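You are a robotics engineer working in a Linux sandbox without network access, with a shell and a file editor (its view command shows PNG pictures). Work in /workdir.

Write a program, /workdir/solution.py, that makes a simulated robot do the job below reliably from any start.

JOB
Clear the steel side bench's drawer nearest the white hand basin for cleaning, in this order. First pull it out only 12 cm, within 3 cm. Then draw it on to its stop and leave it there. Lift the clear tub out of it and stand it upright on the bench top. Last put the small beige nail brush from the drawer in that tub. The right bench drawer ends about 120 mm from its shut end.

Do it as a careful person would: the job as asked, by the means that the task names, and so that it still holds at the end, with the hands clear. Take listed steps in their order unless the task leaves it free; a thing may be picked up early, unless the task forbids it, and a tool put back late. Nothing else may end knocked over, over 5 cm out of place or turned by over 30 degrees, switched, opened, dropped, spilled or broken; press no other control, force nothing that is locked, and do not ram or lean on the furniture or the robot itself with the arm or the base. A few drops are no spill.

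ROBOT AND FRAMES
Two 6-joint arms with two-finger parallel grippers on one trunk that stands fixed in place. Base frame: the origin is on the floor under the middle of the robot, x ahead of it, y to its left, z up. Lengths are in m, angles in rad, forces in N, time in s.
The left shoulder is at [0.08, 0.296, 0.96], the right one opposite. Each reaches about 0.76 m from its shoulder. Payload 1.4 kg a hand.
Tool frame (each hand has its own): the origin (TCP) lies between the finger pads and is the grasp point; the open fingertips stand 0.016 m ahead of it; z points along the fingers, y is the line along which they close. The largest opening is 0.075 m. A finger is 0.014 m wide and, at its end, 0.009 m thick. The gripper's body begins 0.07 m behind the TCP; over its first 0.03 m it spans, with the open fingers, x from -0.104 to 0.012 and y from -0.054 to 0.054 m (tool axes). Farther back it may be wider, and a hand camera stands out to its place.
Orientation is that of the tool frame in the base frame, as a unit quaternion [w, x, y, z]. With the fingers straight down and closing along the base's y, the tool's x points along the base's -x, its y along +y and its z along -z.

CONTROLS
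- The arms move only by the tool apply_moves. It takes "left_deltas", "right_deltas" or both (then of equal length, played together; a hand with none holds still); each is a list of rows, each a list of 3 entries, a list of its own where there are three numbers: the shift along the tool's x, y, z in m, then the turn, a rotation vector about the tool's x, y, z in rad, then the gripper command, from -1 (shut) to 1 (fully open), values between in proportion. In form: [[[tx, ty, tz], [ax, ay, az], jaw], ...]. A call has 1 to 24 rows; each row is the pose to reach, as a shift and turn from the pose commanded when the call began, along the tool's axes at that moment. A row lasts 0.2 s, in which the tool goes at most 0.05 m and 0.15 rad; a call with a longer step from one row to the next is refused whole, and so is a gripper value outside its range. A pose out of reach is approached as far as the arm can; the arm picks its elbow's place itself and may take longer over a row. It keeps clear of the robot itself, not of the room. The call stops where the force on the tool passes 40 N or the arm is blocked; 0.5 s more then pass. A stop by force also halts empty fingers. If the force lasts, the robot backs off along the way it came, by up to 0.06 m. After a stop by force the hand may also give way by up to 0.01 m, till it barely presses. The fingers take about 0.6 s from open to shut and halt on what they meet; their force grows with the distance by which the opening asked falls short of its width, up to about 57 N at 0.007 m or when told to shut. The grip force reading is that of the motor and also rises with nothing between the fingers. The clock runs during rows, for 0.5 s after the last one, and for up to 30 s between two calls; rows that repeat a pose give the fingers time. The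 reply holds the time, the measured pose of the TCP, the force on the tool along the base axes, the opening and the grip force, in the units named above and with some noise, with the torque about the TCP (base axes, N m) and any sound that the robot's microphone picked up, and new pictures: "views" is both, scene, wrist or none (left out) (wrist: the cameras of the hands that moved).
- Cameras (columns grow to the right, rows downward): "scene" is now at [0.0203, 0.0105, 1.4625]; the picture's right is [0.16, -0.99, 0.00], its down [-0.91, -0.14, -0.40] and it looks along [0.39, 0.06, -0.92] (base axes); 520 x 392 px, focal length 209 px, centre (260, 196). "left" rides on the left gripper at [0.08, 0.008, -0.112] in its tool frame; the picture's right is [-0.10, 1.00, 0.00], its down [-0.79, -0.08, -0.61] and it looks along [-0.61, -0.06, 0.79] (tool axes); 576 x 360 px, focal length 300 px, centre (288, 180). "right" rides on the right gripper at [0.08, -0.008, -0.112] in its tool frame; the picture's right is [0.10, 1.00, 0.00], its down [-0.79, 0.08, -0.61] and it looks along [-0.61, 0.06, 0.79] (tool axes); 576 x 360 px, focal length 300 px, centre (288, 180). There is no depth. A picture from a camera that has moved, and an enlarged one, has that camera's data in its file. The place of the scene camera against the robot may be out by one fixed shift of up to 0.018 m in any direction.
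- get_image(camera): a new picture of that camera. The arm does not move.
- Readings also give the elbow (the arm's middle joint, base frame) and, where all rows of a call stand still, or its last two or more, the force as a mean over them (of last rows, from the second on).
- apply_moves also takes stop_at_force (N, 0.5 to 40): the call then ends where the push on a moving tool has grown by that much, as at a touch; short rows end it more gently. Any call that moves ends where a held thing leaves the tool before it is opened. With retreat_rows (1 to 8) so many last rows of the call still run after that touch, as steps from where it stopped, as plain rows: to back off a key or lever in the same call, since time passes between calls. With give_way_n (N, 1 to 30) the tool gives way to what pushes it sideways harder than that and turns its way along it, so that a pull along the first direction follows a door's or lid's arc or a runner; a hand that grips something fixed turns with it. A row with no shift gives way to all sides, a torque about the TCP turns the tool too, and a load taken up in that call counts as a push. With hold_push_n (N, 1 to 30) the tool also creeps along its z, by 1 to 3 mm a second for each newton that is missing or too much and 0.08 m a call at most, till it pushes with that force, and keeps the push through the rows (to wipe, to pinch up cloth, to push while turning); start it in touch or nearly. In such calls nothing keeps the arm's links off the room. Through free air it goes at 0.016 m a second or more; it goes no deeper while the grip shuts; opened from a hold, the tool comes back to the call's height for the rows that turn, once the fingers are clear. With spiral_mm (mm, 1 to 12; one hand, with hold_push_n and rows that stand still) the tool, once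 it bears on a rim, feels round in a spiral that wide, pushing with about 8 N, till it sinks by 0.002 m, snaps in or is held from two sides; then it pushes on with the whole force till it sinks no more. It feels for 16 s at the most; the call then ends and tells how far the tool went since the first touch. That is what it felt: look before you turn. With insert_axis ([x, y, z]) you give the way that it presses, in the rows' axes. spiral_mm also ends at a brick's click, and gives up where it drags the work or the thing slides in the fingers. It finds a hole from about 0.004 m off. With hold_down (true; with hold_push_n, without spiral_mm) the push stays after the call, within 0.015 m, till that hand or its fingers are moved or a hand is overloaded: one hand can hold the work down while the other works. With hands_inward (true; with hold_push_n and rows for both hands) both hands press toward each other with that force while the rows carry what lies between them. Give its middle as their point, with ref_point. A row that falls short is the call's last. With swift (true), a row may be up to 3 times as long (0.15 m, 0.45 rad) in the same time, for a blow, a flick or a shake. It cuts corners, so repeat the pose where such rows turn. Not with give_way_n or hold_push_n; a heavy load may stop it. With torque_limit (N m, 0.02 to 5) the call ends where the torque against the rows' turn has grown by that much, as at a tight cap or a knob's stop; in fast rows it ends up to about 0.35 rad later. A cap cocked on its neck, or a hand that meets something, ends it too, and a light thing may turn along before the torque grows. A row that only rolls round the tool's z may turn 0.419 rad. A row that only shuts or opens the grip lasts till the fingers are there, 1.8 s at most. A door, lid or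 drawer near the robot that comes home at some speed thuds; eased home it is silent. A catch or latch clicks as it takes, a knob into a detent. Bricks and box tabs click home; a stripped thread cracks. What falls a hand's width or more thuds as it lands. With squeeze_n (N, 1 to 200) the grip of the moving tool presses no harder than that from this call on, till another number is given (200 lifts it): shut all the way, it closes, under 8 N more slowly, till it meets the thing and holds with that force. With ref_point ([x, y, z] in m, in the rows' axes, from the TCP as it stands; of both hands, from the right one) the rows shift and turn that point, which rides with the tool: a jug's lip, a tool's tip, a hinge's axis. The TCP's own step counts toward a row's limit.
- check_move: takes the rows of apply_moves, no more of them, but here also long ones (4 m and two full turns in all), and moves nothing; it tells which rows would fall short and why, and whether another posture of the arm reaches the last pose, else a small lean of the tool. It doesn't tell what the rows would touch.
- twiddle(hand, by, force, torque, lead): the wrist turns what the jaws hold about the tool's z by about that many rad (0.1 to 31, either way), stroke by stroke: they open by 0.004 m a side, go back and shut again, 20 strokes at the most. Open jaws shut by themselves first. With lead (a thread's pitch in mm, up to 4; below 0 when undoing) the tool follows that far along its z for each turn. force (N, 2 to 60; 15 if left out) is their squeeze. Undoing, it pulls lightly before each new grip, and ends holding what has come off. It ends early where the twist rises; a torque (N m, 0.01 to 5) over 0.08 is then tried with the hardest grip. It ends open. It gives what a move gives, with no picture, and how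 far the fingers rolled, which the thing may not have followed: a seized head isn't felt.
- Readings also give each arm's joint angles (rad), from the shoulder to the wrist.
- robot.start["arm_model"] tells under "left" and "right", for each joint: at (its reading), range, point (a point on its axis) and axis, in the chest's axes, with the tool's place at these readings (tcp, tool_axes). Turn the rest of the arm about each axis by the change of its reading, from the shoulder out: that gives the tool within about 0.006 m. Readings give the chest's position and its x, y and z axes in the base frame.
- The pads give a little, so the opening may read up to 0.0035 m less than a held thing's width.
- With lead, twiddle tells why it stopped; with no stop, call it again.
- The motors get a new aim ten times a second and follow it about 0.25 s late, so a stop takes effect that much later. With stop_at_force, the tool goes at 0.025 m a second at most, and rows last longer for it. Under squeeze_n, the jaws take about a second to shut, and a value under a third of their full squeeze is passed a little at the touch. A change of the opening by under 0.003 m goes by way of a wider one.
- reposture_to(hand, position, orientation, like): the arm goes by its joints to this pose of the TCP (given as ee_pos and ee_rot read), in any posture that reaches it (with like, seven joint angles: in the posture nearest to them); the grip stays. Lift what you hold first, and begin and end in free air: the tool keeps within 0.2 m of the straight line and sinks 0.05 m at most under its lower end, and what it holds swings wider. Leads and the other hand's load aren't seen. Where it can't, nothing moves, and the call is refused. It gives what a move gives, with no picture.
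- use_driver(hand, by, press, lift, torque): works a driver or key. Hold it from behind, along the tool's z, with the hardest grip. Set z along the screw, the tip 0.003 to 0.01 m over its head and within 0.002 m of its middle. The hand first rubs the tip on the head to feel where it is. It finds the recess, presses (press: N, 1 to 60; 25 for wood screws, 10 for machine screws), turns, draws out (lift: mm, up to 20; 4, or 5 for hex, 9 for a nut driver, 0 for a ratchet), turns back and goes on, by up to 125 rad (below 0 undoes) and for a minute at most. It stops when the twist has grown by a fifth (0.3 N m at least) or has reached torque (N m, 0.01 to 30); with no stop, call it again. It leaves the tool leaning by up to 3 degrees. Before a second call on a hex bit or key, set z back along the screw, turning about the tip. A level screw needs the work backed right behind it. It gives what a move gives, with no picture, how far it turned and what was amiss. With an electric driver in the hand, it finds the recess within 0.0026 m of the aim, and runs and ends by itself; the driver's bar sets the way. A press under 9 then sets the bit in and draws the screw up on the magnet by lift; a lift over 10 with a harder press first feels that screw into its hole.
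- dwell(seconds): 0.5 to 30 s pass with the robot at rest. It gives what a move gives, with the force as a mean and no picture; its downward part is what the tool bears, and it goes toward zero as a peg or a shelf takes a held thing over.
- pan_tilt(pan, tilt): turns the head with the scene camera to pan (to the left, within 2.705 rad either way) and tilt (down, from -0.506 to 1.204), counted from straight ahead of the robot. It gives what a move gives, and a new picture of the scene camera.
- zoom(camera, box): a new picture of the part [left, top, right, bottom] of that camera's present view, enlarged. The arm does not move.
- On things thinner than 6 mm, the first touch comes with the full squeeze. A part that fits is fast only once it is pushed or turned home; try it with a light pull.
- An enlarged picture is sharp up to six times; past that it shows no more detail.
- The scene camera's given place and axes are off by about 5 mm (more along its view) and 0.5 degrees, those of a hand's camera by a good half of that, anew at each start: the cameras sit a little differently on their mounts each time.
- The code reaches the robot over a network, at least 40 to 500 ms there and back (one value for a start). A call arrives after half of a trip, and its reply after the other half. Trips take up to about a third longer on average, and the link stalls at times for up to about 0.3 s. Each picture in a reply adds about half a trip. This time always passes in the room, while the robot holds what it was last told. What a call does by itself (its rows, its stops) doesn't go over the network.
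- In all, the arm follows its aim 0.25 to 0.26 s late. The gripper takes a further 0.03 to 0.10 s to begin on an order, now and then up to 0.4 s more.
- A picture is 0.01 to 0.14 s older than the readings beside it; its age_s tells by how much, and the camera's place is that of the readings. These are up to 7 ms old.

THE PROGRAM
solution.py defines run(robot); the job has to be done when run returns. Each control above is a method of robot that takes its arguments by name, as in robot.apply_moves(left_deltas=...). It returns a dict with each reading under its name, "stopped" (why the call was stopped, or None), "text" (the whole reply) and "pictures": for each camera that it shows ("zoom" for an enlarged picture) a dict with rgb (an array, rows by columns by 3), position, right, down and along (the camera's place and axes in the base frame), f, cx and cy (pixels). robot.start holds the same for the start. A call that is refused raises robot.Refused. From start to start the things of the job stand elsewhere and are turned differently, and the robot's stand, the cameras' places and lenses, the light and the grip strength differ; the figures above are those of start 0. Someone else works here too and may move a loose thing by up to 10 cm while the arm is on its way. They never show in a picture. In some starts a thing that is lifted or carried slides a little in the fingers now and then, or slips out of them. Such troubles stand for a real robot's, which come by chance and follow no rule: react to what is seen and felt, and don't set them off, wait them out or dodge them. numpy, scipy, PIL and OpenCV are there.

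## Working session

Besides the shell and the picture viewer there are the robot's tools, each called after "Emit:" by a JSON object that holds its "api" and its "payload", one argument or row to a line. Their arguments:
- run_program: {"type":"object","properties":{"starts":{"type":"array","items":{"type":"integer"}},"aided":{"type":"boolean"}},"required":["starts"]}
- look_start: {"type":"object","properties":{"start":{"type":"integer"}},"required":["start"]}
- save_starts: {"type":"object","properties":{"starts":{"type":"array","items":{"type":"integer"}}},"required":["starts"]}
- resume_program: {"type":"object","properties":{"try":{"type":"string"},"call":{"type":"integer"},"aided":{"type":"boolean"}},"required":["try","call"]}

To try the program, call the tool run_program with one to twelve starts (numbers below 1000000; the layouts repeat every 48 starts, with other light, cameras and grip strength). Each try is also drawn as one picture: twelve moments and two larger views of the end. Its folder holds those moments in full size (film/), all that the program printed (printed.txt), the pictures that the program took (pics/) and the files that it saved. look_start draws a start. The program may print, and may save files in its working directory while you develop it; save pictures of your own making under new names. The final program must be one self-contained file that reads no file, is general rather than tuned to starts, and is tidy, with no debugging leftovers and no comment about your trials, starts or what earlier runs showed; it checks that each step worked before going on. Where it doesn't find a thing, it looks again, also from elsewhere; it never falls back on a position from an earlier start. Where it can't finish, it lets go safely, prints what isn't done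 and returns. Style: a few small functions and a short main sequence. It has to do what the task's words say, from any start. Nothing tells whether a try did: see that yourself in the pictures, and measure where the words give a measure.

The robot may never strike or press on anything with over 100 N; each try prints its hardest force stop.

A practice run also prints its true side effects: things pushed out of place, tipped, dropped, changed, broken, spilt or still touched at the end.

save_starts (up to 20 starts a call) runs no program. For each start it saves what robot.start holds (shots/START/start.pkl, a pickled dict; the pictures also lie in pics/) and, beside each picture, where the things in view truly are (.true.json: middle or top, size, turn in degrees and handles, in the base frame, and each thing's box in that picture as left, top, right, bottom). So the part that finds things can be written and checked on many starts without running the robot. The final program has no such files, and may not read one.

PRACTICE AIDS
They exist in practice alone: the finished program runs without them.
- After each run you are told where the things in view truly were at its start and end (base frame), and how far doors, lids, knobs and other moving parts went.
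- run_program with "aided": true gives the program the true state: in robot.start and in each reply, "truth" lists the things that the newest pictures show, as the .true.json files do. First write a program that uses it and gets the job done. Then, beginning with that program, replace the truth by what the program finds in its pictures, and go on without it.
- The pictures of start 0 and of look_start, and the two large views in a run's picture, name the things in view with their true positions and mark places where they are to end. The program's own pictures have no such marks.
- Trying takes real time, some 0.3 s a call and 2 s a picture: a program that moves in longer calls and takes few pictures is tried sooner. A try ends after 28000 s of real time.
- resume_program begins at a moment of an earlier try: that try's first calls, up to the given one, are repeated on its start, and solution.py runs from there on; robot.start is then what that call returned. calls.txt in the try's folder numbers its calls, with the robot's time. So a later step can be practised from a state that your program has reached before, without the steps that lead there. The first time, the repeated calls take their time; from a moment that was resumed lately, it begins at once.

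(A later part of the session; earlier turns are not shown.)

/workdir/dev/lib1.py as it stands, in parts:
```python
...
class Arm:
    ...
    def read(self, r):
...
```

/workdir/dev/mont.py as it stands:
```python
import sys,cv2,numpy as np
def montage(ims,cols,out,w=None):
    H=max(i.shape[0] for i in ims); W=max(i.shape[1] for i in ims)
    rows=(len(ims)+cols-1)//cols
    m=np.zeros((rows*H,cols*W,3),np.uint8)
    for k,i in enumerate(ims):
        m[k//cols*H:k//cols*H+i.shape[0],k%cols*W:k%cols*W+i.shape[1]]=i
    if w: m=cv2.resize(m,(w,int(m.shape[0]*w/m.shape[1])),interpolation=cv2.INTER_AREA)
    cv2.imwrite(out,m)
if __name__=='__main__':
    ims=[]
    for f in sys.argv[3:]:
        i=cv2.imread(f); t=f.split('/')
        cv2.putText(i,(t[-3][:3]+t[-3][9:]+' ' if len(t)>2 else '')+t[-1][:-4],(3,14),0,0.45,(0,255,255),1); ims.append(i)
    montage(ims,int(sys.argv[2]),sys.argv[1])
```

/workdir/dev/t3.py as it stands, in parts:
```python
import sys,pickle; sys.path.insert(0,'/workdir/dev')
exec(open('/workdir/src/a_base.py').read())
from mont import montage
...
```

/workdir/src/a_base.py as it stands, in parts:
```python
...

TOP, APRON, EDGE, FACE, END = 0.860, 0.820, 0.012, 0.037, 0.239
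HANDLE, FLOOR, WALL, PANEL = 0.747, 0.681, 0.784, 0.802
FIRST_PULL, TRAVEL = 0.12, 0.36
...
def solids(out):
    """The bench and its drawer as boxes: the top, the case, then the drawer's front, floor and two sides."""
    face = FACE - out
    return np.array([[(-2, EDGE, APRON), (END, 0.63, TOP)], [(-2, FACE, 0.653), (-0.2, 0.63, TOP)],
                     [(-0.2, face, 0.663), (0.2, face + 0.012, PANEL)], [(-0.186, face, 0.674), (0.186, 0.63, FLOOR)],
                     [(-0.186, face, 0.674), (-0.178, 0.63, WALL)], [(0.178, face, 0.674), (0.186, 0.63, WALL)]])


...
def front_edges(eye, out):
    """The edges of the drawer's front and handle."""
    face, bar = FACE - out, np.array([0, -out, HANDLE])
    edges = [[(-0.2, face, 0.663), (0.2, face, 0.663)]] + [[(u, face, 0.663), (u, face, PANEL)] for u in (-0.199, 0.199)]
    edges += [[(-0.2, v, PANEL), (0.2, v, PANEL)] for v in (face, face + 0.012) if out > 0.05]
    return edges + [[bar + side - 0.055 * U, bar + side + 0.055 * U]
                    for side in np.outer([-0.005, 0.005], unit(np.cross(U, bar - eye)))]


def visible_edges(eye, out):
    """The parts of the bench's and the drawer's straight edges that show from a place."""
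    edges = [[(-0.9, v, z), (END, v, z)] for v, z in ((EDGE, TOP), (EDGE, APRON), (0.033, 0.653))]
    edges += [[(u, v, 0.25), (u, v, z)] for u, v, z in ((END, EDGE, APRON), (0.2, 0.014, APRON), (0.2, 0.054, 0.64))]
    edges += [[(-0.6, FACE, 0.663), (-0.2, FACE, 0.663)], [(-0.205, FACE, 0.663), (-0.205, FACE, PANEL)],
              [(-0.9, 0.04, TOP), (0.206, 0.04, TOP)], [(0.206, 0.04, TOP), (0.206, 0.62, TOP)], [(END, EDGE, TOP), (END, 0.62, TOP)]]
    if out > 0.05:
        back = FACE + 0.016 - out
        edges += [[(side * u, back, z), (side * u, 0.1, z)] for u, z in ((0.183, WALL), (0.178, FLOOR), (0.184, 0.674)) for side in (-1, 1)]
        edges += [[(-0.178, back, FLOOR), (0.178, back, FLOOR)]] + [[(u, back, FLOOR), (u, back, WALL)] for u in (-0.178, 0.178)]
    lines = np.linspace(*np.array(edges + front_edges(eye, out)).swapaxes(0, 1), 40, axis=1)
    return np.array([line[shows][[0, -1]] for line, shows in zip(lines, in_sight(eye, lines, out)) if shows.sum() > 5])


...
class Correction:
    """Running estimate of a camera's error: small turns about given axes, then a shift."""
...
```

```bash
cd /workdir; cat src/f_steps.py; cat dev/debug.py; cat dev/build.sh; cat dev/d.sh
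```

```text
# ---------------------------------------------------------------- the job

class Worker:
    """The robot at the bench, with what it knows of the room."""

    FLOORS = {FLOOR: np.array([0, -0.14, 0.74]), TOP: np.array([-0.1, 0.2, 0.88])}

    def __init__(self, robot):
        self.robot, self.head = robot, Head(robot)
        self.room = Room(self.head.find_bench())
        self.arms = [Arm(robot, side, self.room) for side in ("left", "right")]

    def overview(self, floor):
        return self.head.look(self.room, self.arms, self.FLOORS[floor], 0.36 if floor < WALL else 0.5)

    def rest(self):
        for arm in self.arms:
            if norm(arm.joints - arm.REST) > 0.3:
                arm.rest()

    def find(self, finder, floors):
        """The pose of a thing on one of these floors, seen by the head or else from a hand."""
        for floor in floors:
            score, pose = finder(self.overview(floor), floor)
            if score > 0.42:
                return pose
        raise Failed("a thing was not found")

    def find_again(self, finder, old, arm, symmetry):
        """The thing's pose from the hand that has come near it, or else from the head, and how far it has moved."""
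        floor = old.place[2]
        score, new = max(finder(arm.look(), floor), finder(self.overview(floor), floor), key=lambda found: found[0])
        if score < 0.3:
            raise Failed("a thing was lost from sight")
        shift, twist = old.offset(new)
        yaw = wrap(twist[2], symmetry)
        return old.moved(shift, yaw * UP), norm(shift) + 0.06 * abs(yaw)


def pull_drawer(worker, goal):
    room = worker.room
    arm, grasp = plan_pull(worker.arms, room.out, goal)
    handle = grasp + -room.out * V
    arm.opening = HANDLE_OPENING
    if norm(arm.pose.place - handle.place) > 0.12:
        arm.travel(handle.back(0.1))
    for distance in (0.1, 0.05):
        arm.move(handle.back(distance))
        arm.look()
    arm.move(handle.back(0.04), within=0.003)
    arm.move(handle)
    if not 0.005 < arm.grip(0) < 0.017:
        raise Failed("the fingers missed the handle")
    start = arm.pose
    arm.move(start + (room.out - goal) * V, 0.01)
    while goal == TRAVEL:
        before = arm.pose
        arm.move(before + -0.007 * V)
        if (before.place - arm.pose.place) @ V < 0.003:
            break
    room.out = min(room.out + (start.place - arm.pose.place) @ V, TRAVEL)
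    arm.grip(HANDLE_OPENING)
    arm.move(arm.pose.back(0.035))
    worker.robot.dwell(seconds=2)
    shown, out = drawer_in(worker.overview(FLOOR))
    if shown > 25 and abs(out - room.out) < 0.04:
        room.out = min(out, TRAVEL)


def approach(worker, finder, thing, symmetry, plan):
    """Brings a hand over a thing, following it if it is moved meanwhile."""
    for _ in range(4):
        arm, grasp, *more = plan(thing)
        arm.travel(hover(thing @ grasp))
        arm.move(hover(thing @ grasp))
        thing, moved = worker.find_again(finder, thing, arm, symmetry)
        if moved < 0.02:
            return arm, thing, grasp, *more
    raise Failed("a thing did not stay in its place")


def move_tub(worker):
    room = worker.room
    worker.rest()
    room.clutter = Clutter(worker.overview(TOP))
    tub = worker.find(tub_in, [FLOOR])
    for arm in worker.arms:
        arm.opening = TUB_OPENING
    arm, tub, grasp, goal = approach(worker, tub_in, tub, np.pi / 2, lambda tub: plan_tub(worker.arms, room, tub))
    arm.move(hover(tub @ grasp), within=0.004)
    arm.move(tub @ grasp, within=0.004)
    if not 0.001 < arm.grip(0) < 0.025:
        raise Failed("the fingers missed the tub")
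    grasp = tub.inverse() @ arm.pose
    for pose in tub_way(tub, goal):
        arm.move(pose @ grasp, 0.015, within=0.007)
    arm.move((goal + -0.01 * UP) @ grasp, 0.008)
    arm.grip(TUB_OPENING)
    room.tub = goal
    arm.move(hover(arm.pose))


def move_brush(worker):
    room = worker.room
    worker.rest()
    room.tub = worker.find(tub_in, [TOP])
    brush = worker.find(brush_in, [FLOOR])
    for arm in worker.arms:
        arm.opening = BRUSH_OPENING
    arm, brush, grasp = approach(worker, brush_in, brush, np.pi, lambda brush: plan_brush(worker.arms, room, brush))
    arm.move(hover(brush @ grasp), within=0.004)
    arm.move(brush @ grasp, within=0.003)
    if not 0.025 < arm.grip(0) < 0.045:
        raise Failed("the fingers missed the brush")
    arm.load = brush_balls(grasp)
    arm.move(hover(arm.pose))
    arm.move(raised(arm.pose), 0.02)
    release = plan_release(arm, room.tub)
    arm.travel(room.tub @ release + 0.08 * UP)
    arm.move(room.tub @ release + 0.08 * UP)
    room.tub, moved = worker.find_again(tub_in, room.tub, arm, np.pi / 2)
    arm.move(room.tub @ release + 0.08 * UP, within=0.004)
    arm.move(room.tub @ release, within=0.004)
    arm.grip(2 * BRUSH[1] + 0.014)
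    arm.load = arm.load[:0]
    arm.move(arm.pose + 0.09 * UP)
    worker.rest()
    worker.find(tub_in, [TOP])
    worker.find(brush_in, [TOP])


def run(robot):
    try:
        worker = Worker(robot)
        worker.arms[0].rest()
        pull_drawer(worker, FIRST_PULL)
        pull_drawer(worker, TRAVEL)
        move_tub(worker)
        move_brush(worker)
    except Failed as reason:
        print("Not done:", reason)


# ================================================================ debug add-on
import pickle, time, traceback, sys
np.set_printoptions(precision=3, suppress=True, linewidth=170)
LOG, TRUTH, STATE = [], {}, {}
BR = np.column_stack([unit(np.array([1., -1, 0])), unit(np.array([1., 1, 0])), UP])
def note(*a): print('%5.0f' % STATE.get('t', 0), *a, file=open('detail.txt', 'a'))
def yaw_of(p): return np.degrees(np.arctan2(p.axes[1, 0], p.axes[0, 0]))
def true_pose(name):
    t = TRUTH.get(name)
    if t is None or 'O' not in STATE: return None
    p = (np.array(t['centre']) - STATE['O']) @ BR; p[2] = t['foot_top_z'][0]
    return Pose(p, about(UP, np.radians(t['yaw'] + 45)))
def caller():
    f = sys._getframe(2); names = []
    while f:
        if f.f_code.co_name not in ('call', 'wrapped', 'run', '_run', '<lambda>', '_play', '<module>') and f.f_code.co_filename == caller.__code__.co_filename: names.append(f.f_code.co_name)
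        f = f.f_back
    return '.'.join(names[::-1])
class Spy:
    def __init__(s, robot): s.robot, s.start, s.Refused, s.n = robot, robot.start, robot.Refused, 0; s.take('start', robot.start)
    def take(s, name, r):
        STATE['t'] = r.get('t', STATE.get('t', 0))
        for t in r.get('truth', []) or []:
            TRUTH[t['name']] = t
            if t['name'] == 'right bench drawer' and 'O' not in STATE:
                STATE['O'] = (np.array(t['handles'][0]) + t['now'] * BR[:, 1]) * [1, 1, 0]
        LOG.append((name, r))
    def __getattr__(s, name):
        def call(**kw):
            r = getattr(s.robot, name)(**kw); s.n += 1; who = caller(); s.take(who, r)
            if name == 'apply_moves':
                side = [k for k in kw if k.endswith('deltas')][0][:-7]
                STATE['last'] = '#%d %s %s rows %d f %s w %.4f g %.0f %s' % (s.n, who, side[0], len(kw[side + '_deltas']), np.round(np.array(r[side + '_wrist_force']) @ BR).astype(int), r[side + '_width'], r[side + '_gripper_force'], r['stopped'] or '')
                for l in r['text'].split('\n'):
                    if not l.startswith(('t:', 'left', 'right', 'chest', 'head', 'truth')): note('TEXT', l[:200])
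            return r
        return call
def after(owner, name, fn):
    old = getattr(owner, name) if owner else globals()[name]
    def wrapped(*a, **k):
        r = old(*a, **k); fn(r, *a); return r
    setattr(owner, name, wrapped) if owner else globals().__setitem__(name, wrapped)
def show_find(name):
    def fn(r, view, floor, *a):
        t = true_pose(name)
        e = '' if t is None else 'err %s %.0f tilt %s' % (np.round(1000 * (r[1].place - t.place)), wrap(yaw_of(r[1]) - yaw_of(t), 180), TRUTH[name].get('tilt'))
        note('  find', name, 'head' if view.place[2] > 1.4 else 'hand', floor, '%.2f' % r[0], r[1].place, '%.0f' % yaw_of(r[1]), e)
    return fn
after(None, 'tub_in', show_find('clear tub')); after(None, 'brush_in', show_find('nail brush'))
after(None, 'drawer_in', lambda r, *a: note('  drawer', np.round(r, 3), TRUTH.get('right bench drawer', {}).get('now')))
def show_reg(r, c, view, *a):
    note('  reg %.0f' % r, np.round(np.degrees(c.error[:-3]), 1), np.round(1000 * c.error[-3:]))
    LOG[-1][1]['view'] = (view.place, view.axes, view)
after(Correction, 'register', show_reg)
def show_bench(r, *a):
    STATE['bench'] = r
    if 'O' in STATE: note('  bench err', np.round(1000 * (r.place - STATE['O']) @ BR), np.round(yaw_of(r) + 45, 2), 'base', (-STATE['O'] @ BR)[:2])
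after(Head, 'find_bench', show_bench)
after(Arm, '_play', lambda r, a, *k: note(STATE['last'], 'at', a.pose.place, 'lag', np.round(1000 * (a.aim.place - a.reading.place)).astype(int), '%.0f' % np.degrees(norm(a.aim.offset(a.reading)[1]))))
_search = search
def search(cost, ranges, count=2000):
    t = time.time(); r = _search(cost, ranges, count); note('  search', caller().split('.')[-2:][0][:12], '%.1f' % r[0], np.round(r[1], 2), '%.1fs' % (time.time() - t)); return r
_Failed = Failed.__init__
def _failed(s, *a): _Failed(s, *a); note('FAILED', *a); print('failed at %.0f:' % STATE['t'], *a)
Failed.__init__ = _failed
_run = run
def run(robot):
    try:
        _run(Spy(robot))
    except Exception:
        print(traceback.format_exc()[-700:])
    if TRUTH:
        t, b = true_pose('clear tub'), true_pose('nail brush')
        if t and b: print('END out', TRUTH['right bench drawer']['now'], 'tub', t.place, TRUTH['clear tub']['tilt'], 'brush', b.place - t.place)
    for n, r in LOG:
        if 'view' in r: r['view'] = r['view'][:2] + (r['view'][2].seen,)
    b = STATE.get('bench', Pose())
    pickle.dump(LOG + [('bench', {'bench': (b.place, b.axes)})], open('log.pkl', 'wb'))
#!/bin/bash
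cd /workdir
if [ "$1" = final ]; then cat src/[a-f]_*.py > solution.py; else cat src/[a-f]_*.py dev/debug.py > solution.py; fi
python3 -m py_compile solution.py && wc -l solution.py
#!/bin/bash
# d.sh run [from-pattern]
sed -n "/${2:-.}/,\$p" /workdir/runs/$1/detail.txt | cut -c1-200 | sed 's/pull_drawer/P/; s/move_tub/T/; s/move_brush/B/; s/  */ /g; s/\[ /[/g; s/ rows / /; s/ g 0 / /'
```

```bash
cd /workdir; cat dev/t10.py; cat dev/t7.py; cat dev/src.py; cat dev/t5.py; cat dev/wv.py; ls runs; ls shots | head -60 | tr '\n' ' '
```

```text
exec(open('/workdir/dev/wv.py').read().split("if __name__")[0])
ims=[];VS=[]
for run in sorted(glob.glob('runs/009*')):
    L=C.load(run); O=C.origin(C.snum(run)); bench=Pose(O,C.BR); T=C.tr(C.get(L,'head2')); out=T['right bench drawer']['now']
    br=true_pose(T,'nail brush',O); tb=true_pose(T,'clear tub',O)
    arms={s:Arm(Fake(L[0][1]),s,Room(bench)) for s in ('left','right')}; E={'left':[],'right':[]}
    for k,r in enumerate([r for n,r in L if n=='v']):
        s=list(r['pictures'])[0]; arm=arms[s]; arm._read(r); v=View(r['pictures'][s],bench); b=hand_balls(arm.width)[:-2]; v.hide(arm.reading.points(b[:,:3]),1.3*b[:,3])
        m=arm.correction.register(v,*arm.chain.forward(arm.joints)[1:],out); VS.append((v,out,m))
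        f=brush_in(v,FLOOR); g=tub_in(v,FLOOR)
        E[s].append(np.r_[m,np.degrees(arm.correction.error[:6]),1000*arm.correction.error[6:],(1000*(f[1].place-br.place)[:2] if f[0]>0.45 else [np.nan]*2),(1000*(g[1].place-tb.place)[:2] if g[0]>0.4 else [np.nan]*2)])
        if run.endswith('14') and k%3==0: ims.append(cv2.resize(draw(v,visible_edges(v.place,out)),None,fx=0.9,fy=0.9,interpolation=cv2.INTER_AREA))
    for s in E:
        e=np.array(E[s]); print(run[9:],s[0],'mean',np.round(np.nanmean(e,0),1).tolist()); print('       sd  ',np.round(np.nanstd(e,0),1).tolist(),np.isfinite(e[:,[10,12]]).sum(0))
montage(ims[:9],3,'view/a.png')
R={}
for v,out,m in VS:
    if m<70: continue
    E=visible_edges(v.place,out); rays,ln=v.segments(25); fit=agreement(rays,E,v.place[None],3/v.focal,0.005)[0]
    for e,s in zip(*np.nonzero((fit>0)&(fit==fit.max(0)))):
        d=unit(E[e,1]-E[e,0]); n=np.cross(E[e,0]-v.place,d); m=unit(rays[s].mean(0)); sight=m*norm(n)/norm(np.cross(m,d))
        p=E[e,0]+[0,out*(E[e,0,1]<0),0]; p[abs(d).argmax()]=9
        R.setdefault(tuple(np.round(p,3 if abs(p[2]-0.747)>0.01 else 1)),[]).append((*unit(n),1000*unit(n)@sight,ln[s]))
for k,x in sorted(R.items()):
    x=np.array(x); w=np.sqrt(x[:,4:]); mu=np.linalg.lstsq(np.r_[x[:,:3]*w,8*np.eye(3)],np.r_[x[:,3]*w[:,0],0,0,0],rcond=None)[0]
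    if x[:,4].sum()>500: print('  ',np.array(k),np.round(mu,1),'sd %.1f'%np.sqrt(np.average((x[:,:3]@mu-x[:,3])**2,weights=x[:,4])),int(x[:,4].sum()/100))
exec(open('/workdir/dev/wv.py').read().split("if __name__")[0])
ims=[];VS=[]
for run in sorted(glob.glob('runs/007*')):
    L=C.load(run); bench=Pose(C.origin(C.snum(run)),C.BR); arm=Arm(Fake(L[0][1]),'right',Room(bench)); o=[]
    for n in ('pre','pre2','shut'):
        r=C.get(L,n); arm._read(r); v=View(r['pictures']['right'],bench); b=hand_balls(arm.width)[:-2]; v.hide(arm.reading.points(b[:,:3]),1.3*b[:,3])
        if n!='shut':
            m=arm.correction.register(v,*arm.chain.forward(arm.joints)[1:],0); o.append('%3.0f %s'%(m,np.round(1000*(arm.pose.place-arm.reading.place)))); VS.append((v,0,'hand0'))
            if n=='pre': ims.append(cv2.resize(draw(v,visible_edges(v.place,0),False),None,fx=0.7,fy=0.7,interpolation=cv2.INTER_AREA))
    print(run[9:],*o,'shut at',np.round(1000*arm.pose.place),np.round(np.degrees(arm.correction.error[:6]),1))
    h=Correction([0.6]*3,0.012)
    for n in ('z3','zd'):
        r=C.get(L,n); v=View(r['pictures']['zoom'],bench); out=C.tr(C.get(L,'head2'))['right bench drawer']['now']*(n=='zd')
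        h.register(v,np.eye(3),np.tile(v.place,(3,1)),out); VS.append((v,out,n))
montage(ims,4,'view/a.png')
# residual of each edge
for grp in ('hand0','z3','zd'):
    R={}
    for v,out,g in VS:
        if g!=grp: continue
        E=visible_edges(v.place,out); rays,ln=v.segments(25); fit=agreement(rays,E,v.place[None],3/v.focal,0.004)[0]
        for e,s in zip(*np.nonzero((fit>0)&(fit==fit.max(0)))):
            d=unit(E[e,1]-E[e,0]); n=np.cross(E[e,0]-v.place,d); m=unit(rays[s].mean(0)); sight=m*norm(n)/norm(np.cross(m,d))
            R.setdefault((tuple(np.round(E[e,0]+[0,out*(E[e,0,1]<0),0],2)),int(abs(d).argmax())),[]).append((*(1000*unit(n)*(unit(n)@sight)),ln[s]))
    print(grp)
    for k,x in R.items():
        x=np.array(x); mu=np.average(x[:,:3],0,x[:,3]); print('  ',np.array(k[0]),k[1],np.round(mu,1),'sd %.1f'%np.sqrt(np.average(norm(x[:,:3]-mu)**2,weights=x[:,3])),int(x[:,3].sum()/12))
import os; os.environ['OPENBLAS_NUM_THREADS']='1'
import sys,pickle,json,time,glob; sys.path.insert(0,'/workdir/dev')
exec(''.join(open(f).read() for f in sorted(glob.glob('/workdir/src/[a-f]_*.py'))))
import common as C
from mont import montage
class Fake:
    def __init__(s,start): s.start=start
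def true_pose(T,name,O):
    t=T[name]; p=(np.array(t['centre'])-O)@C.BR; p[2]=t['foot_top_z'][0]
    return Pose(p,about(UP,np.radians(t['yaw']+45)))
def yaw_of(p): return np.degrees(np.arctan2(p.axes[1,0],p.axes[0,0]))
def perr(f,t): return '%.2f(%.0f,%.0f,%.0f)'%(f[0],*(1000*(f[1].place[:2]-t.place[:2])),wrap(yaw_of(f[1])-yaw_of(t),180))
exec(open('/workdir/dev/src.py').read())
_best=best_of
def best_of(arms,cost,ranges,what,count=2000):
    t=time.time()
    found=[(*search(lambda *v:cost(arm,*v),ranges,count),arm) for arm in arms]
    least,values,arm=min(found,key=lambda e:e[0])
    print('   ',what[:9],arm.side[0],np.round([f[0] for f in found],1),np.round(values,2),'%.1fs'%(time.time()-t))
    return arm,values
for run in sorted(glob.glob('runs/007*')):
    if len(sys.argv)>1 and str(C.snum(run)) not in sys.argv[1:]: continue
    L=C.load(run); O=C.origin(C.snum(run)); bench=Pose(O,C.BR); print(run)
    room=Room(bench); robot=Fake(C.get(L,'start')); arms=[Arm(robot,s,room) for s in ('left','right')]
    plan_pull(arms,0,0.12); plan_pull(arms,0.12,0.36)
    room.out=0.36
    T=C.tr(C.get(L,'head2')); tub=true_pose(T,'clear tub',O); brush=true_pose(T,'nail brush',O)
    v=View(C.get(L,'zb')['pictures']['zoom'],bench); Correction([0.6]*3,0.012).register(v,np.eye(3),np.tile(v.place,(3,1)),0.36)
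    room.clutter=Clutter(v)
    arm,held,goal=plan_tub(arms,room,tub); room.tub=goal
    arm,held=plan_brush(arms,room,brush); arm.load=brush_balls(held)
    plan_release(arm,goal)
"""wv.py cols scale run:idx,idx ... ; overlay of matched edges on logged views; no idx lists them"""
exec(open('/workdir/dev/src.py').read())
def logged(r):
    v=View(list(r['pictures'].values())[0]); v.place,v.axes,v.seen=r['view']; return v
def out_at(L,i):
    o=0
    for n,r in L[:i+1]:
        t=C.tr(r).get('right bench drawer')
        if t: o=t['now']
    return o
def draw(v,edges,segs=True):
    im=v.rgb[:,:,::-1].copy(); im=(255*(im/255.)**0.8).astype(np.uint8); im[v.seen==0]//=2
    if segs:
        rays,_=v.segments(25)
        for a,b in v.pixel(v.place+rays): cv2.line(im,a.astype(int).tolist(),b.astype(int).tolist(),(255,128,0),1)
    for a,b in edges:
        P=a+np.linspace(0,1,300)[:,None]*(b-a); P=P[(P-v.place)@v.axes[:,2]>0.02]
        for p in v.pixel(P):
            if np.abs(p).max()<2000: cv2.circle(im,np.rint(p).astype(int).tolist(),1,(0,0,255),-1)
    return im
if __name__=='__main__':
    ims=[]
    for spec in sys.argv[3:]:
        run,_,idx=spec.partition(':'); L=C.load('runs/'+run)
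        if not idx: print(run,[(i,n.split('.')[0][:10],list(r['pictures'])[0][0]) for i,(n,r) in enumerate(L) if 'view' in r]); continue
        for i in map(int,idx.split(',')):
            im=draw(logged(L[i][1]),visible_edges(logged(L[i][1]).place,out_at(L,i))); cv2.putText(im,'%s #%d'%(run,i),(3,14),0,0.5,(0,255,255),1)
            ims.append(cv2.resize(im,None,fx=float(sys.argv[2]),fy=float(sys.argv[2]),interpolation=cv2.INTER_AREA))
    if ims: montage(ims,int(sys.argv[1]),'view/a.png')
002_start1
005_start0
006_start0
006_start1
007_start14
007_start19
007_start2
007_start20
007_start21
007_start26
007_start3
007_start36
007_start4
007_start42
007_start44
007_start5
008_start26
009_start14
009_start21
009_start26
009_start7
010_start14
011_start14
012_start14
013_start14
014_start0
014_start1
014_start19
014_start2
014_start26
014_start3
0 1 10 11 12 13 14 15 16 17 18 19 2 20 21 22 23 24 25 26 27 28 29 3 30 31 32 33 34 35 36 37 38 39 4 40 41 42 43 44 45 46 47 5 6 7 8 9 
```

```bash
cd /workdir; python3 - <<'E'
import re
p='src/a_base.py'; s=open(p).read()
s=s.replace("0.860, 0.820, 0.012, 0.037, 0.239","0.860, 0.820, 0.012, 0.035, 0.239").replace("0.747, 0.681, 0.784, 0.802","0.747, 0.682, 0.785, 0.816")
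s=s.replace("face + 0.012, PANEL)]","face + 0.016, PANEL)]").replace("for v in (face, face + 0.012) if","for v in (face, face + 0.011) if")
s=s.replace("edges += [[(-0.178, back, FLOOR), (0.178, back, FLOOR)]] +","edges += [[(-0.178, back, z), (0.178, back, z)] for z in (FLOOR, WALL)]\n        edges +=")
s=s.replace("[(-0.9, 0.04, TOP), (0.206, 0.04, TOP)], [(0.206, 0.04, TOP), (0.206, 0.62, TOP)]","[(-0.9, 0.041, TOP), (0.208, 0.041, TOP)], [(0.208, 0.041, TOP), (0.208, 0.62, TOP)]")
s=s.replace("face + 0.016, PANEL)]","face + 0.011, PANEL)]")
open(p,'w').write(s)
p='dev/t7.py'; s=open(p).read(); s=s.replace("Correction([0.6]*3,0.012)","Correction([0.6]*3,0.012,0.03)"); open(p,'w').write(s)
p='dev/t5.py'; s=open(p).read(); s=s.replace("Correction([0.6]*3,0.012)","Correction([0.6]*3,0.012,0.03)"); open(p,'w').write(s)
E
python3 dev/t10.py
```

```text
start14 l mean [117.3, 0.4, -0.2, 0.3, 0.9, 1.1, -2.0, 3.2, 1.9, -4.6, 0.3, 2.7, -3.2, 1.1]
       sd   [23.4, 0.3, 0.3, 0.1, 0.3, 0.2, 0.2, 1.8, 2.1, 1.6, 1.6, 1.9, 0.6, 1.4] [3 9]
start14 r mean [135.0, 0.7, 0.2, 1.0, 3.6, 2.7, -4.2, 6.2, 14.7, -3.5, 0.3, 0.4, -1.0, 1.3]
       sd   [29.4, 0.2, 0.2, 0.3, 0.4, 0.2, 0.2, 2.3, 2.5, 1.6, 2.0, 1.7, 0.0, 1.0] [4 7]
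start21 l mean [122.3, -0.1, 0.6, 0.2, 1.9, -0.6, 1.1, 3.7, 8.9, -0.5, -1.7, 2.1, -3.1, -1.1]
       sd   [29.6, 0.2, 0.1, 0.1, 0.2, 0.2, 0.2, 1.1, 1.9, 0.5, 0.9, 2.8, 0.7, 1.0] [3 8]
start21 r mean [140.4, -0.5, 0.2, 0.5, 4.9, 0.5, 2.0, 10.3, 13.6, -1.0, -0.3, -2.5, -1.2, 1.5]
       sd   [27.9, 0.2, 0.3, 0.4, 0.4, 0.2, 0.3, 1.4, 2.6, 0.9, 1.5, 2.6, 2.1, 2.1] [ 7 10]
start26 l mean [118.5, 0.5, -0.4, 0.2, -0.5, 1.9, -2.7, -1.0, -4.1, -1.3, -11.4, -10.3, -2.2, -0.8]
       sd   [23.2, 0.3, 0.3, 0.1, 0.2, 0.2, 0.3, 1.7, 1.0, 1.1, 2.5, 2.5, 0.6, 0.9] [3 9]
start26 r mean [140.0, -0.1, 1.1, 0.1, 4.7, 1.3, 4.6, 10.5, 13.7, -1.7, -0.1, -5.6, -2.0, 1.4]
       sd   [19.6, 0.2, 0.3, 0.4, 0.5, 0.3, 0.3, 1.8, 2.1, 2.2, 5.5, 5.7, 0.0, 2.2] [6 8]
start7 l mean [125.2, 0.3, -0.1, 0.1, 1.2, 1.3, -1.0, 4.6, -2.2, -3.7, -0.7, -0.0, -1.8, 0.1]
       sd   [31.4, 0.2, 0.3, 0.1, 0.4, 0.2, 0.2, 1.6, 1.8, 1.7, 0.0, 1.6, 1.2, 1.2] [ 3 11]
start7 r mean [120.0, -0.4, 0.1, 0.0, -1.0, -1.3, -0.3, -3.4, -0.6, 0.0, 2.3, -4.0, -2.7, 0.2]
       sd   [21.0, 0.3, 0.5, 0.2, 0.5, 0.3, 0.3, 2.5, 3.0, 3.0, 1.0, 0.0, 0.9, 0.9] [2 4]
   [-0.205  0.035  9.   ] [-0.4  0.5  0. ] sd 0.9 21
   [-0.199  0.035  9.   ] [1.8 1.3 0. ] sd 4.3 17
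   [-0.184  9.     0.674] [0.6 0.  1.6] sd 2.5 38
   [-0.183  9.     0.785] [0.1 0.  0.7] sd 2.4 190
   [-0.178  9.     0.682] [0.6 0.  3.7] sd 4.3 56
   [0.178 0.051 9.   ] [-3.1  1.8  0. ] sd 4.7 18
   [0.178 9.    0.682] [ 0.6  0.  -1.1] sd 5.3 376
   [0.183 9.    0.785] [-0.5  0.   1. ] sd 2.9 175
   [0.199 0.035 9.   ] [ 0.3 -0.7  0. ] sd 1.3 5
   [0.208 9.    0.86 ] [ 3.6  0.  -1.7] sd 1.7 92
   [0.239 0.012 9.   ] [0.8 0.6 0. ] sd 1.9 16
   [0.239 9.    0.86 ] [ 0.3  0.  -1.2] sd 1.3 68
   [9.  0.  0.7] [0.  0.5 2.2] sd 2.4 22
   [9.    0.012 0.82 ] [ 0.  -0.7 -0.3] sd 2.5 223
   [9.    0.012 0.86 ] [ 0.   1.7 -1.6] sd 1.5 327
   [9.    0.033 0.653] [ 0.  -1.6  4.4] sd 4.0 49
   [9.    0.035 0.663] [ 0.  -0.5  4. ] sd 3.8 96
   [9.    0.035 0.816] [ 0.  -0.5 -0.8] sd 1.2 121
   [9.    0.041 0.86 ] [ 0.  -0.9  0.9] sd 1.6 187
   [9.    0.046 0.816] [ 0.   0.  -1.4] sd 1.9 166
   [9.    0.051 0.682] [0.  1.7 5.8] sd 4.6 104
   [9.    0.051 0.785] [ 0.  -1.3  4.6] sd 3.5 189
```

```bash
cd /workdir; python3 dev/t7.py; cat dev/t1.py; cat dev/t4.py; cat dev/common.py
```

```text
start14 119 [-14.  -9. -24.] 114 [-14.  -7. -25.] shut at [-12.  -3. 744.] [ 0.5  0.4  0.5  4.   2.2 -4.7]
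start19 121 [-11.  -7.  -4.] 107 [-14.  -6.  -4.] shut at [-12.  -9. 752.] [0.3 0.  0.5 0.6 1.4 0.3]
start2 122 [-8. -2. -6.] 101 [-8. -1. -6.] shut at [ -6.  -4. 752.] [ 0.3  0.1  0.3  0.1  1.4 -2.4]
start20 121 [ -3. -12. -13.] 126 [ -3. -12. -15.] shut at [  1. -10. 751.] [-0.2  0.3  0.5  4.1 -0.5  4.7]
start21 117 [-14. -11. -15.] 119 [-13. -11. -16.] shut at [ -7. -10. 749.] [0.1 0.2 0.6 5.1 0.8 2.4]
start26 118 [ -0. -10. -20.] 103 [ -0.  -8. -21.] shut at [  5.  -2. 750.] [-0.1  0.2  0.4  5.1  1.   4.5]
start3 123 [-12. -16.   3.] 112 [-15. -17.   2.] shut at [-13. -20. 755.] [ 0.3  0.   0.8 -1.4  0.3 -0.9]
start36 107 [-5. -5.  2.] 112 [-8. -7.  0.] shut at [ -6. -10. 754.] [ 0.3  0.2  0.3 -1.1  0.7  1.2]
start4 121 [-14. -13.  -4.] 113 [-14. -12.  -6.] shut at [-12. -12. 754.] [ 0.2  0.   0.6  1.5  0.  -0.9]
start42 122 [ -3.  -5. -20.] 116 [ -3.  -3. -22.] shut at [ -1.  -0. 745.] [0.1 0.4 0.3 4.2 0.3 2. ]
start44 118 [-8. -7.  1.] 106 [-12.  -7.   0.] shut at [-32. -11. 752.] [ 0.3  0.1  0.6 -0.8  1.2  2.4]
start5 118 [-10.  -8. -13.] 108 [-11.  -6. -15.] shut at [ -7.  -6. 749.] [ 0.3  0.1  0.4  3.9  0.7 -1.2]
hand0
   [-0.9   0.01  0.86] 0 [ 0.  -0.2  0.9] sd 1.1 540
   [-0.9   0.01  0.82] 0 [ 0.  -0.  -1.7] sd 2.7 1096
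   [-0.9   0.03  0.65] 0 [0.  0.1 0.1] sd 2.5 400
   [0.24 0.01 0.25] 2 [-0.5  0.9  0. ] sd 0.5 410
   [0.2  0.01 0.25] 2 [ 0.2 -0.3  0. ] sd 1.3 535
   [0.2  0.05 0.25] 2 [ 0.6 -0.8  0. ] sd 1.3 280
   [-0.2   0.04  0.66] 0 [0.  0.9 1.2] sd 2.1 443
   [0.2  0.04 0.66] 2 [ 1.2 -1.8  0. ] sd 3.3 199
   [-0.06 -0.    0.74] 0 [0.  0.1 0.1] sd 2.7 557
   [-0.06  0.    0.75] 0 [ 0.  -0.3 -0.7] sd 3.0 380
z3
   [-0.9   0.01  0.86] 0 [0.  0.5 0.3] sd 1.6 548
   [-0.9   0.01  0.82] 0 [ 0.  -1.2 -0.9] sd 2.3 137
   [-0.9   0.03  0.65] 0 [ 0.  -1.2 -0.6] sd 2.4 509
   [0.24 0.01 0.25] 2 [-0.9  1.3  0. ] sd 0.4 251
   [0.2  0.01 0.25] 2 [ 0.4 -0.5  0. ] sd 0.4 239
   [0.2  0.05 0.25] 2 [ 1.8 -2.2  0. ] sd 0.4 91
   [-0.6   0.04  0.66] 0 [0.  1.7 1. ] sd 1.5 146
   [-0.2   0.04  0.66] 2 [-0.2  0.1  0. ] sd 0.5 94
   [-0.9   0.04  0.86] 0 [0.  0.1 0.1] sd 1.6 484
   [0.21 0.04 0.86] 1 [0.5 0.  0.4] sd 1.9 187
   [0.24 0.01 0.86] 1 [-0.9  0.  -0.9] sd 0.3 108
   [0.2  0.04 0.66] 2 [-0.3  0.3  0. ] sd 0.8 47
   [-0.06 -0.    0.74] 0 [ 0.  -1.8 -1.1] sd 1.0 76
   [-0.06  0.    0.75] 0 [ 0.  -0.3 -0.2] sd 3.4 49
   [-0.2   0.04  0.66] 0 [0.  2.  1.2] sd 0.6 151
zd
   [-0.9   0.01  0.86] 0 [0.  0.5 0.3] sd 1.7 474
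   [-0.9   0.01  0.82] 0 [0.  0.4 0.2] sd 1.0 256
   [-0.9   0.03  0.65] 0 [ 0.  -0.5 -0.3] sd 2.5 148
   [0.24 0.01 0.72] 2 [-0.9  1.1  0. ] sd 0.4 23
   [-0.6   0.04  0.66] 0 [0.  2.1 1.2] sd 2.1 89
   [-0.2   0.04  0.66] 2 [0.2 0.1 0. ] sd 2.2 67
   [-0.9   0.04  0.86] 0 [0.  0.1 0.1] sd 1.6 406
   [-0.18  0.05  0.78] 1 [0.5 0.  0.2] sd 1.9 290
   [0.18 0.05 0.78] 1 [-0.6  0.  -0.5] sd 1.7 166
   [0.18 0.07 0.68] 1 [-0.5  0.  -0.4] sd 4.0 276
   [-0.18  0.06  0.67] 1 [0.6 0.  0.2] sd 1.5 77
   [-0.18  0.05  0.78] 0 [ 0.  -1.3 -0.2] sd 0.8 203
   [-0.2   0.03  0.66] 0 [0.  1.6 0.2] sd 2.5 11
   [-0.2   0.03  0.82] 0 [ 0.  -1.3 -0.2] sd 1.0 35
   [-0.2   0.05  0.82] 0 [ 0.  -2.1 -0.6] sd 0.8 81
   [-0.06  0.    0.75] 0 [0.  0.9 0.1] sd 2.1 39
   [0.24 0.01 0.73] 2 [-0.6  1.   0. ] sd 0.2 12
   [-0.18  0.05  0.67] 1 [1.5 0.  0.6] sd 2.3 81
   [-0.2   0.04  0.66] 0 [ 0.  -0.1 -0. ] sd 2.3 132
   [-0.2   0.04  0.82] 0 [ 0.  -1.7 -0.3] sd 0.9 294
   [0.2  0.04 0.66] 2 [ 0.2 -0.8  0. ] sd 1.1 22
   [0.18 0.08 0.68] 1 [0.2 0.  0.1] sd 4.4 145
   [-0.18  0.06  0.78] 1 [0.7 0.  0.1] sd 2.0 85
   [0.18 0.06 0.78] 1 [-0.9  0.  -0.7] sd 1.5 55
   [-0.18  0.07  0.67] 1 [1.8 0.  0.3] sd 2.5 51
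   [0.21 0.04 0.86] 1 [0.1 0.  0.1] sd 1.4 16
   [0.18 0.09 0.68] 1 [0.5 0.  0.3] sd 4.4 33
   [0.24 0.01 0.75] 2 [-0.3  0.6  0. ] sd 0.0 3
   [0.24 0.01 0.86] 1 [0. 0. 0.] sd 0.0 4
import sys,pickle,json,time,glob; sys.path.insert(0,'/workdir/dev')
exec(open('/workdir/src/a_base.py').read())
import common as C
def test(name,pic,s):
    t=time.process_time(); o,ax,sc=bench_in(View(pic))
    e=(o-C.origin(s))@C.BR*1000
    return f"{name}:{e[0]:.0f},{e[1]:.0f},{np.degrees(np.arctan2(ax[1,0],ax[0,0]))+45:.1f} sc{sc:.0f}"
t=time.time()
print(' | '.join(test(s,pickle.load(open(f'shots/{s}/start.pkl','rb'))['pictures']['scene'],s) for s in range(48)),time.time()-t)
for n,c in (('head','scene'),('z3','zoom')):
  print(' | '.join(test(C.snum(r),C.get(C.load(r),n)['pictures'][c],C.snum(r)) for r in glob.glob('runs/007*')))
import sys,pickle,json,time,glob; sys.path.insert(0,'/workdir/dev')
exec(''.join(open('/workdir/src/'+f).read() for f in ('a_base.py','b_chain.py','c_find.py')))
import common as C
from mont import montage
ims=[]
def err(f,t): return '%.2f(%.0f,%.0f,%.0f)'%(f[0],*(1000*(f[1][:2]-t[:2])),np.degrees(wrap(f[2]-t[2],np.pi)))
for run in sorted(glob.glob('runs/009*7')+glob.glob('runs/007*')):
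    L=C.load(run); O=C.origin(C.snum(run))
    o,ax,sc=bench_in(View(C.get(L,'z3')['pictures']['zoom']))
    head=Correction([0.6]*3,0.012)
    T=C.tr(C.get(L,'head2')); s=T['right bench drawer']['now']
    tub=np.r_[((np.array(T['clear tub']['centre'])-O)@C.BR)[:2],np.radians(T['clear tub']['yaw']+45)]
    br=np.r_[((np.array(T['nail brush']['centre'])-O)@C.BR)[:2],np.radians(T['nail brush']['yaw']+45)]
    out=[]
    for n in ('z3','p12z','zd','zb'):
        r=C.get(L,n); v=View(r['pictures']['zoom'],o,ax)
        m=head.register(v,np.eye(3),np.tile(v.place,(3,1)),all_edges({'z3':0,'p12z':None}.get(n,s)))
        if n!='zb': out.append('out %.3f/%.0f'%drawer_travel(v)+' (%.3f)'%C.tr(r)['right bench drawer']['now'])
        if n=='zd': out+=['tub',err(tub_in(v,FLOOR),tub),'brush',err(brush_in(v,FLOOR),br)]
        if n=='zb':
            out+=['none %.2f %.2f'%(tub_in(v,TOP)[0],brush_in(v,TOP)[0])]
            c=Clutter(v); im=v.plan(c.LOW,c.HIGH,TOP,c.CELL)[1][:,:,::-1].astype(np.uint8).copy()
            im[...,2][c.taken>0]+=50
            cv2.rectangle(im,(int((-0.567+0.62)/0.004),int(0.166/0.004)),(int((-0.241+0.62)/0.004),int(0.431/0.004)),(0,255,0),1)
            ims.append(cv2.resize(im[::-1],None,fx=1.5,fy=1.5))
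    print(run[5:],*out)
montage(ims,5,'view/a.png')
import sys; sys.path.insert(0,'/workdir/dev')
exec(open('/workdir/dev/lib0.py').read()+open('/workdir/dev/lib1.py').read())
import cv2,glob,json
from mont import montage
np.set_printoptions(precision=3,suppress=True,linewidth=160)
U=unit([1,-1,0]); V=unit([1,1,0]); BR=np.column_stack([U,V,UP])
def load(run): return pickle.load(open(run+'/log.pkl','rb'))
def get(L,n,i=0): return [r for m,r in L if m==n][i]
def tr(r): return {t['name']:t for t in r.get('truth',[])}
def origin(start):
    t=json.load(open(f'/workdir/shots/{start%48}/pics/000_scene.true.json'))['things']
    h=np.array([x for x in t if x['name']=='right bench drawer'][0]['handles'][0]); h[2]=0
    return h
def snum(run): return int(run.rstrip('/').split('start')[-1].split('_')[0])
def rect(pic,O,A,B,ar,br,S=1000,grid=0.02,gamma=0.8):
    a,b=np.meshgrid(np.arange(*ar,1/S),np.arange(br[1],br[0],-1/S))
    uv=project(pic,O+a[...,None]*A+b[...,None]*B).astype(np.float32)
    im=cv2.remap(pic['rgb'][:,:,::-1],uv[...,0],uv[...,1],cv2.INTER_CUBIC)
    im=(255*(im/255.)**gamma).astype(np.uint8)
    if grid:
        ga=np.arange(np.ceil(ar[0]/grid),ar[1]/grid)*grid; gb=np.arange(np.ceil(br[0]/grid),br[1]/grid)*grid
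        for x in ga:
            for y in gb: cv2.circle(im,(int(round((x-ar[0])*S)),int(round((br[1]-y)*S))),1,(0,0,255),-1)
        for x in ga[::2]: cv2.putText(im,'%d'%round(x*100),(int((x-ar[0])*S)-8,12),0,0.4,(0,255,255))
        for y in gb[::2]: cv2.putText(im,'%d'%round(y*100),(2,int((br[1]-y)*S)+4),0,0.4,(0,255,255))
    return im
```

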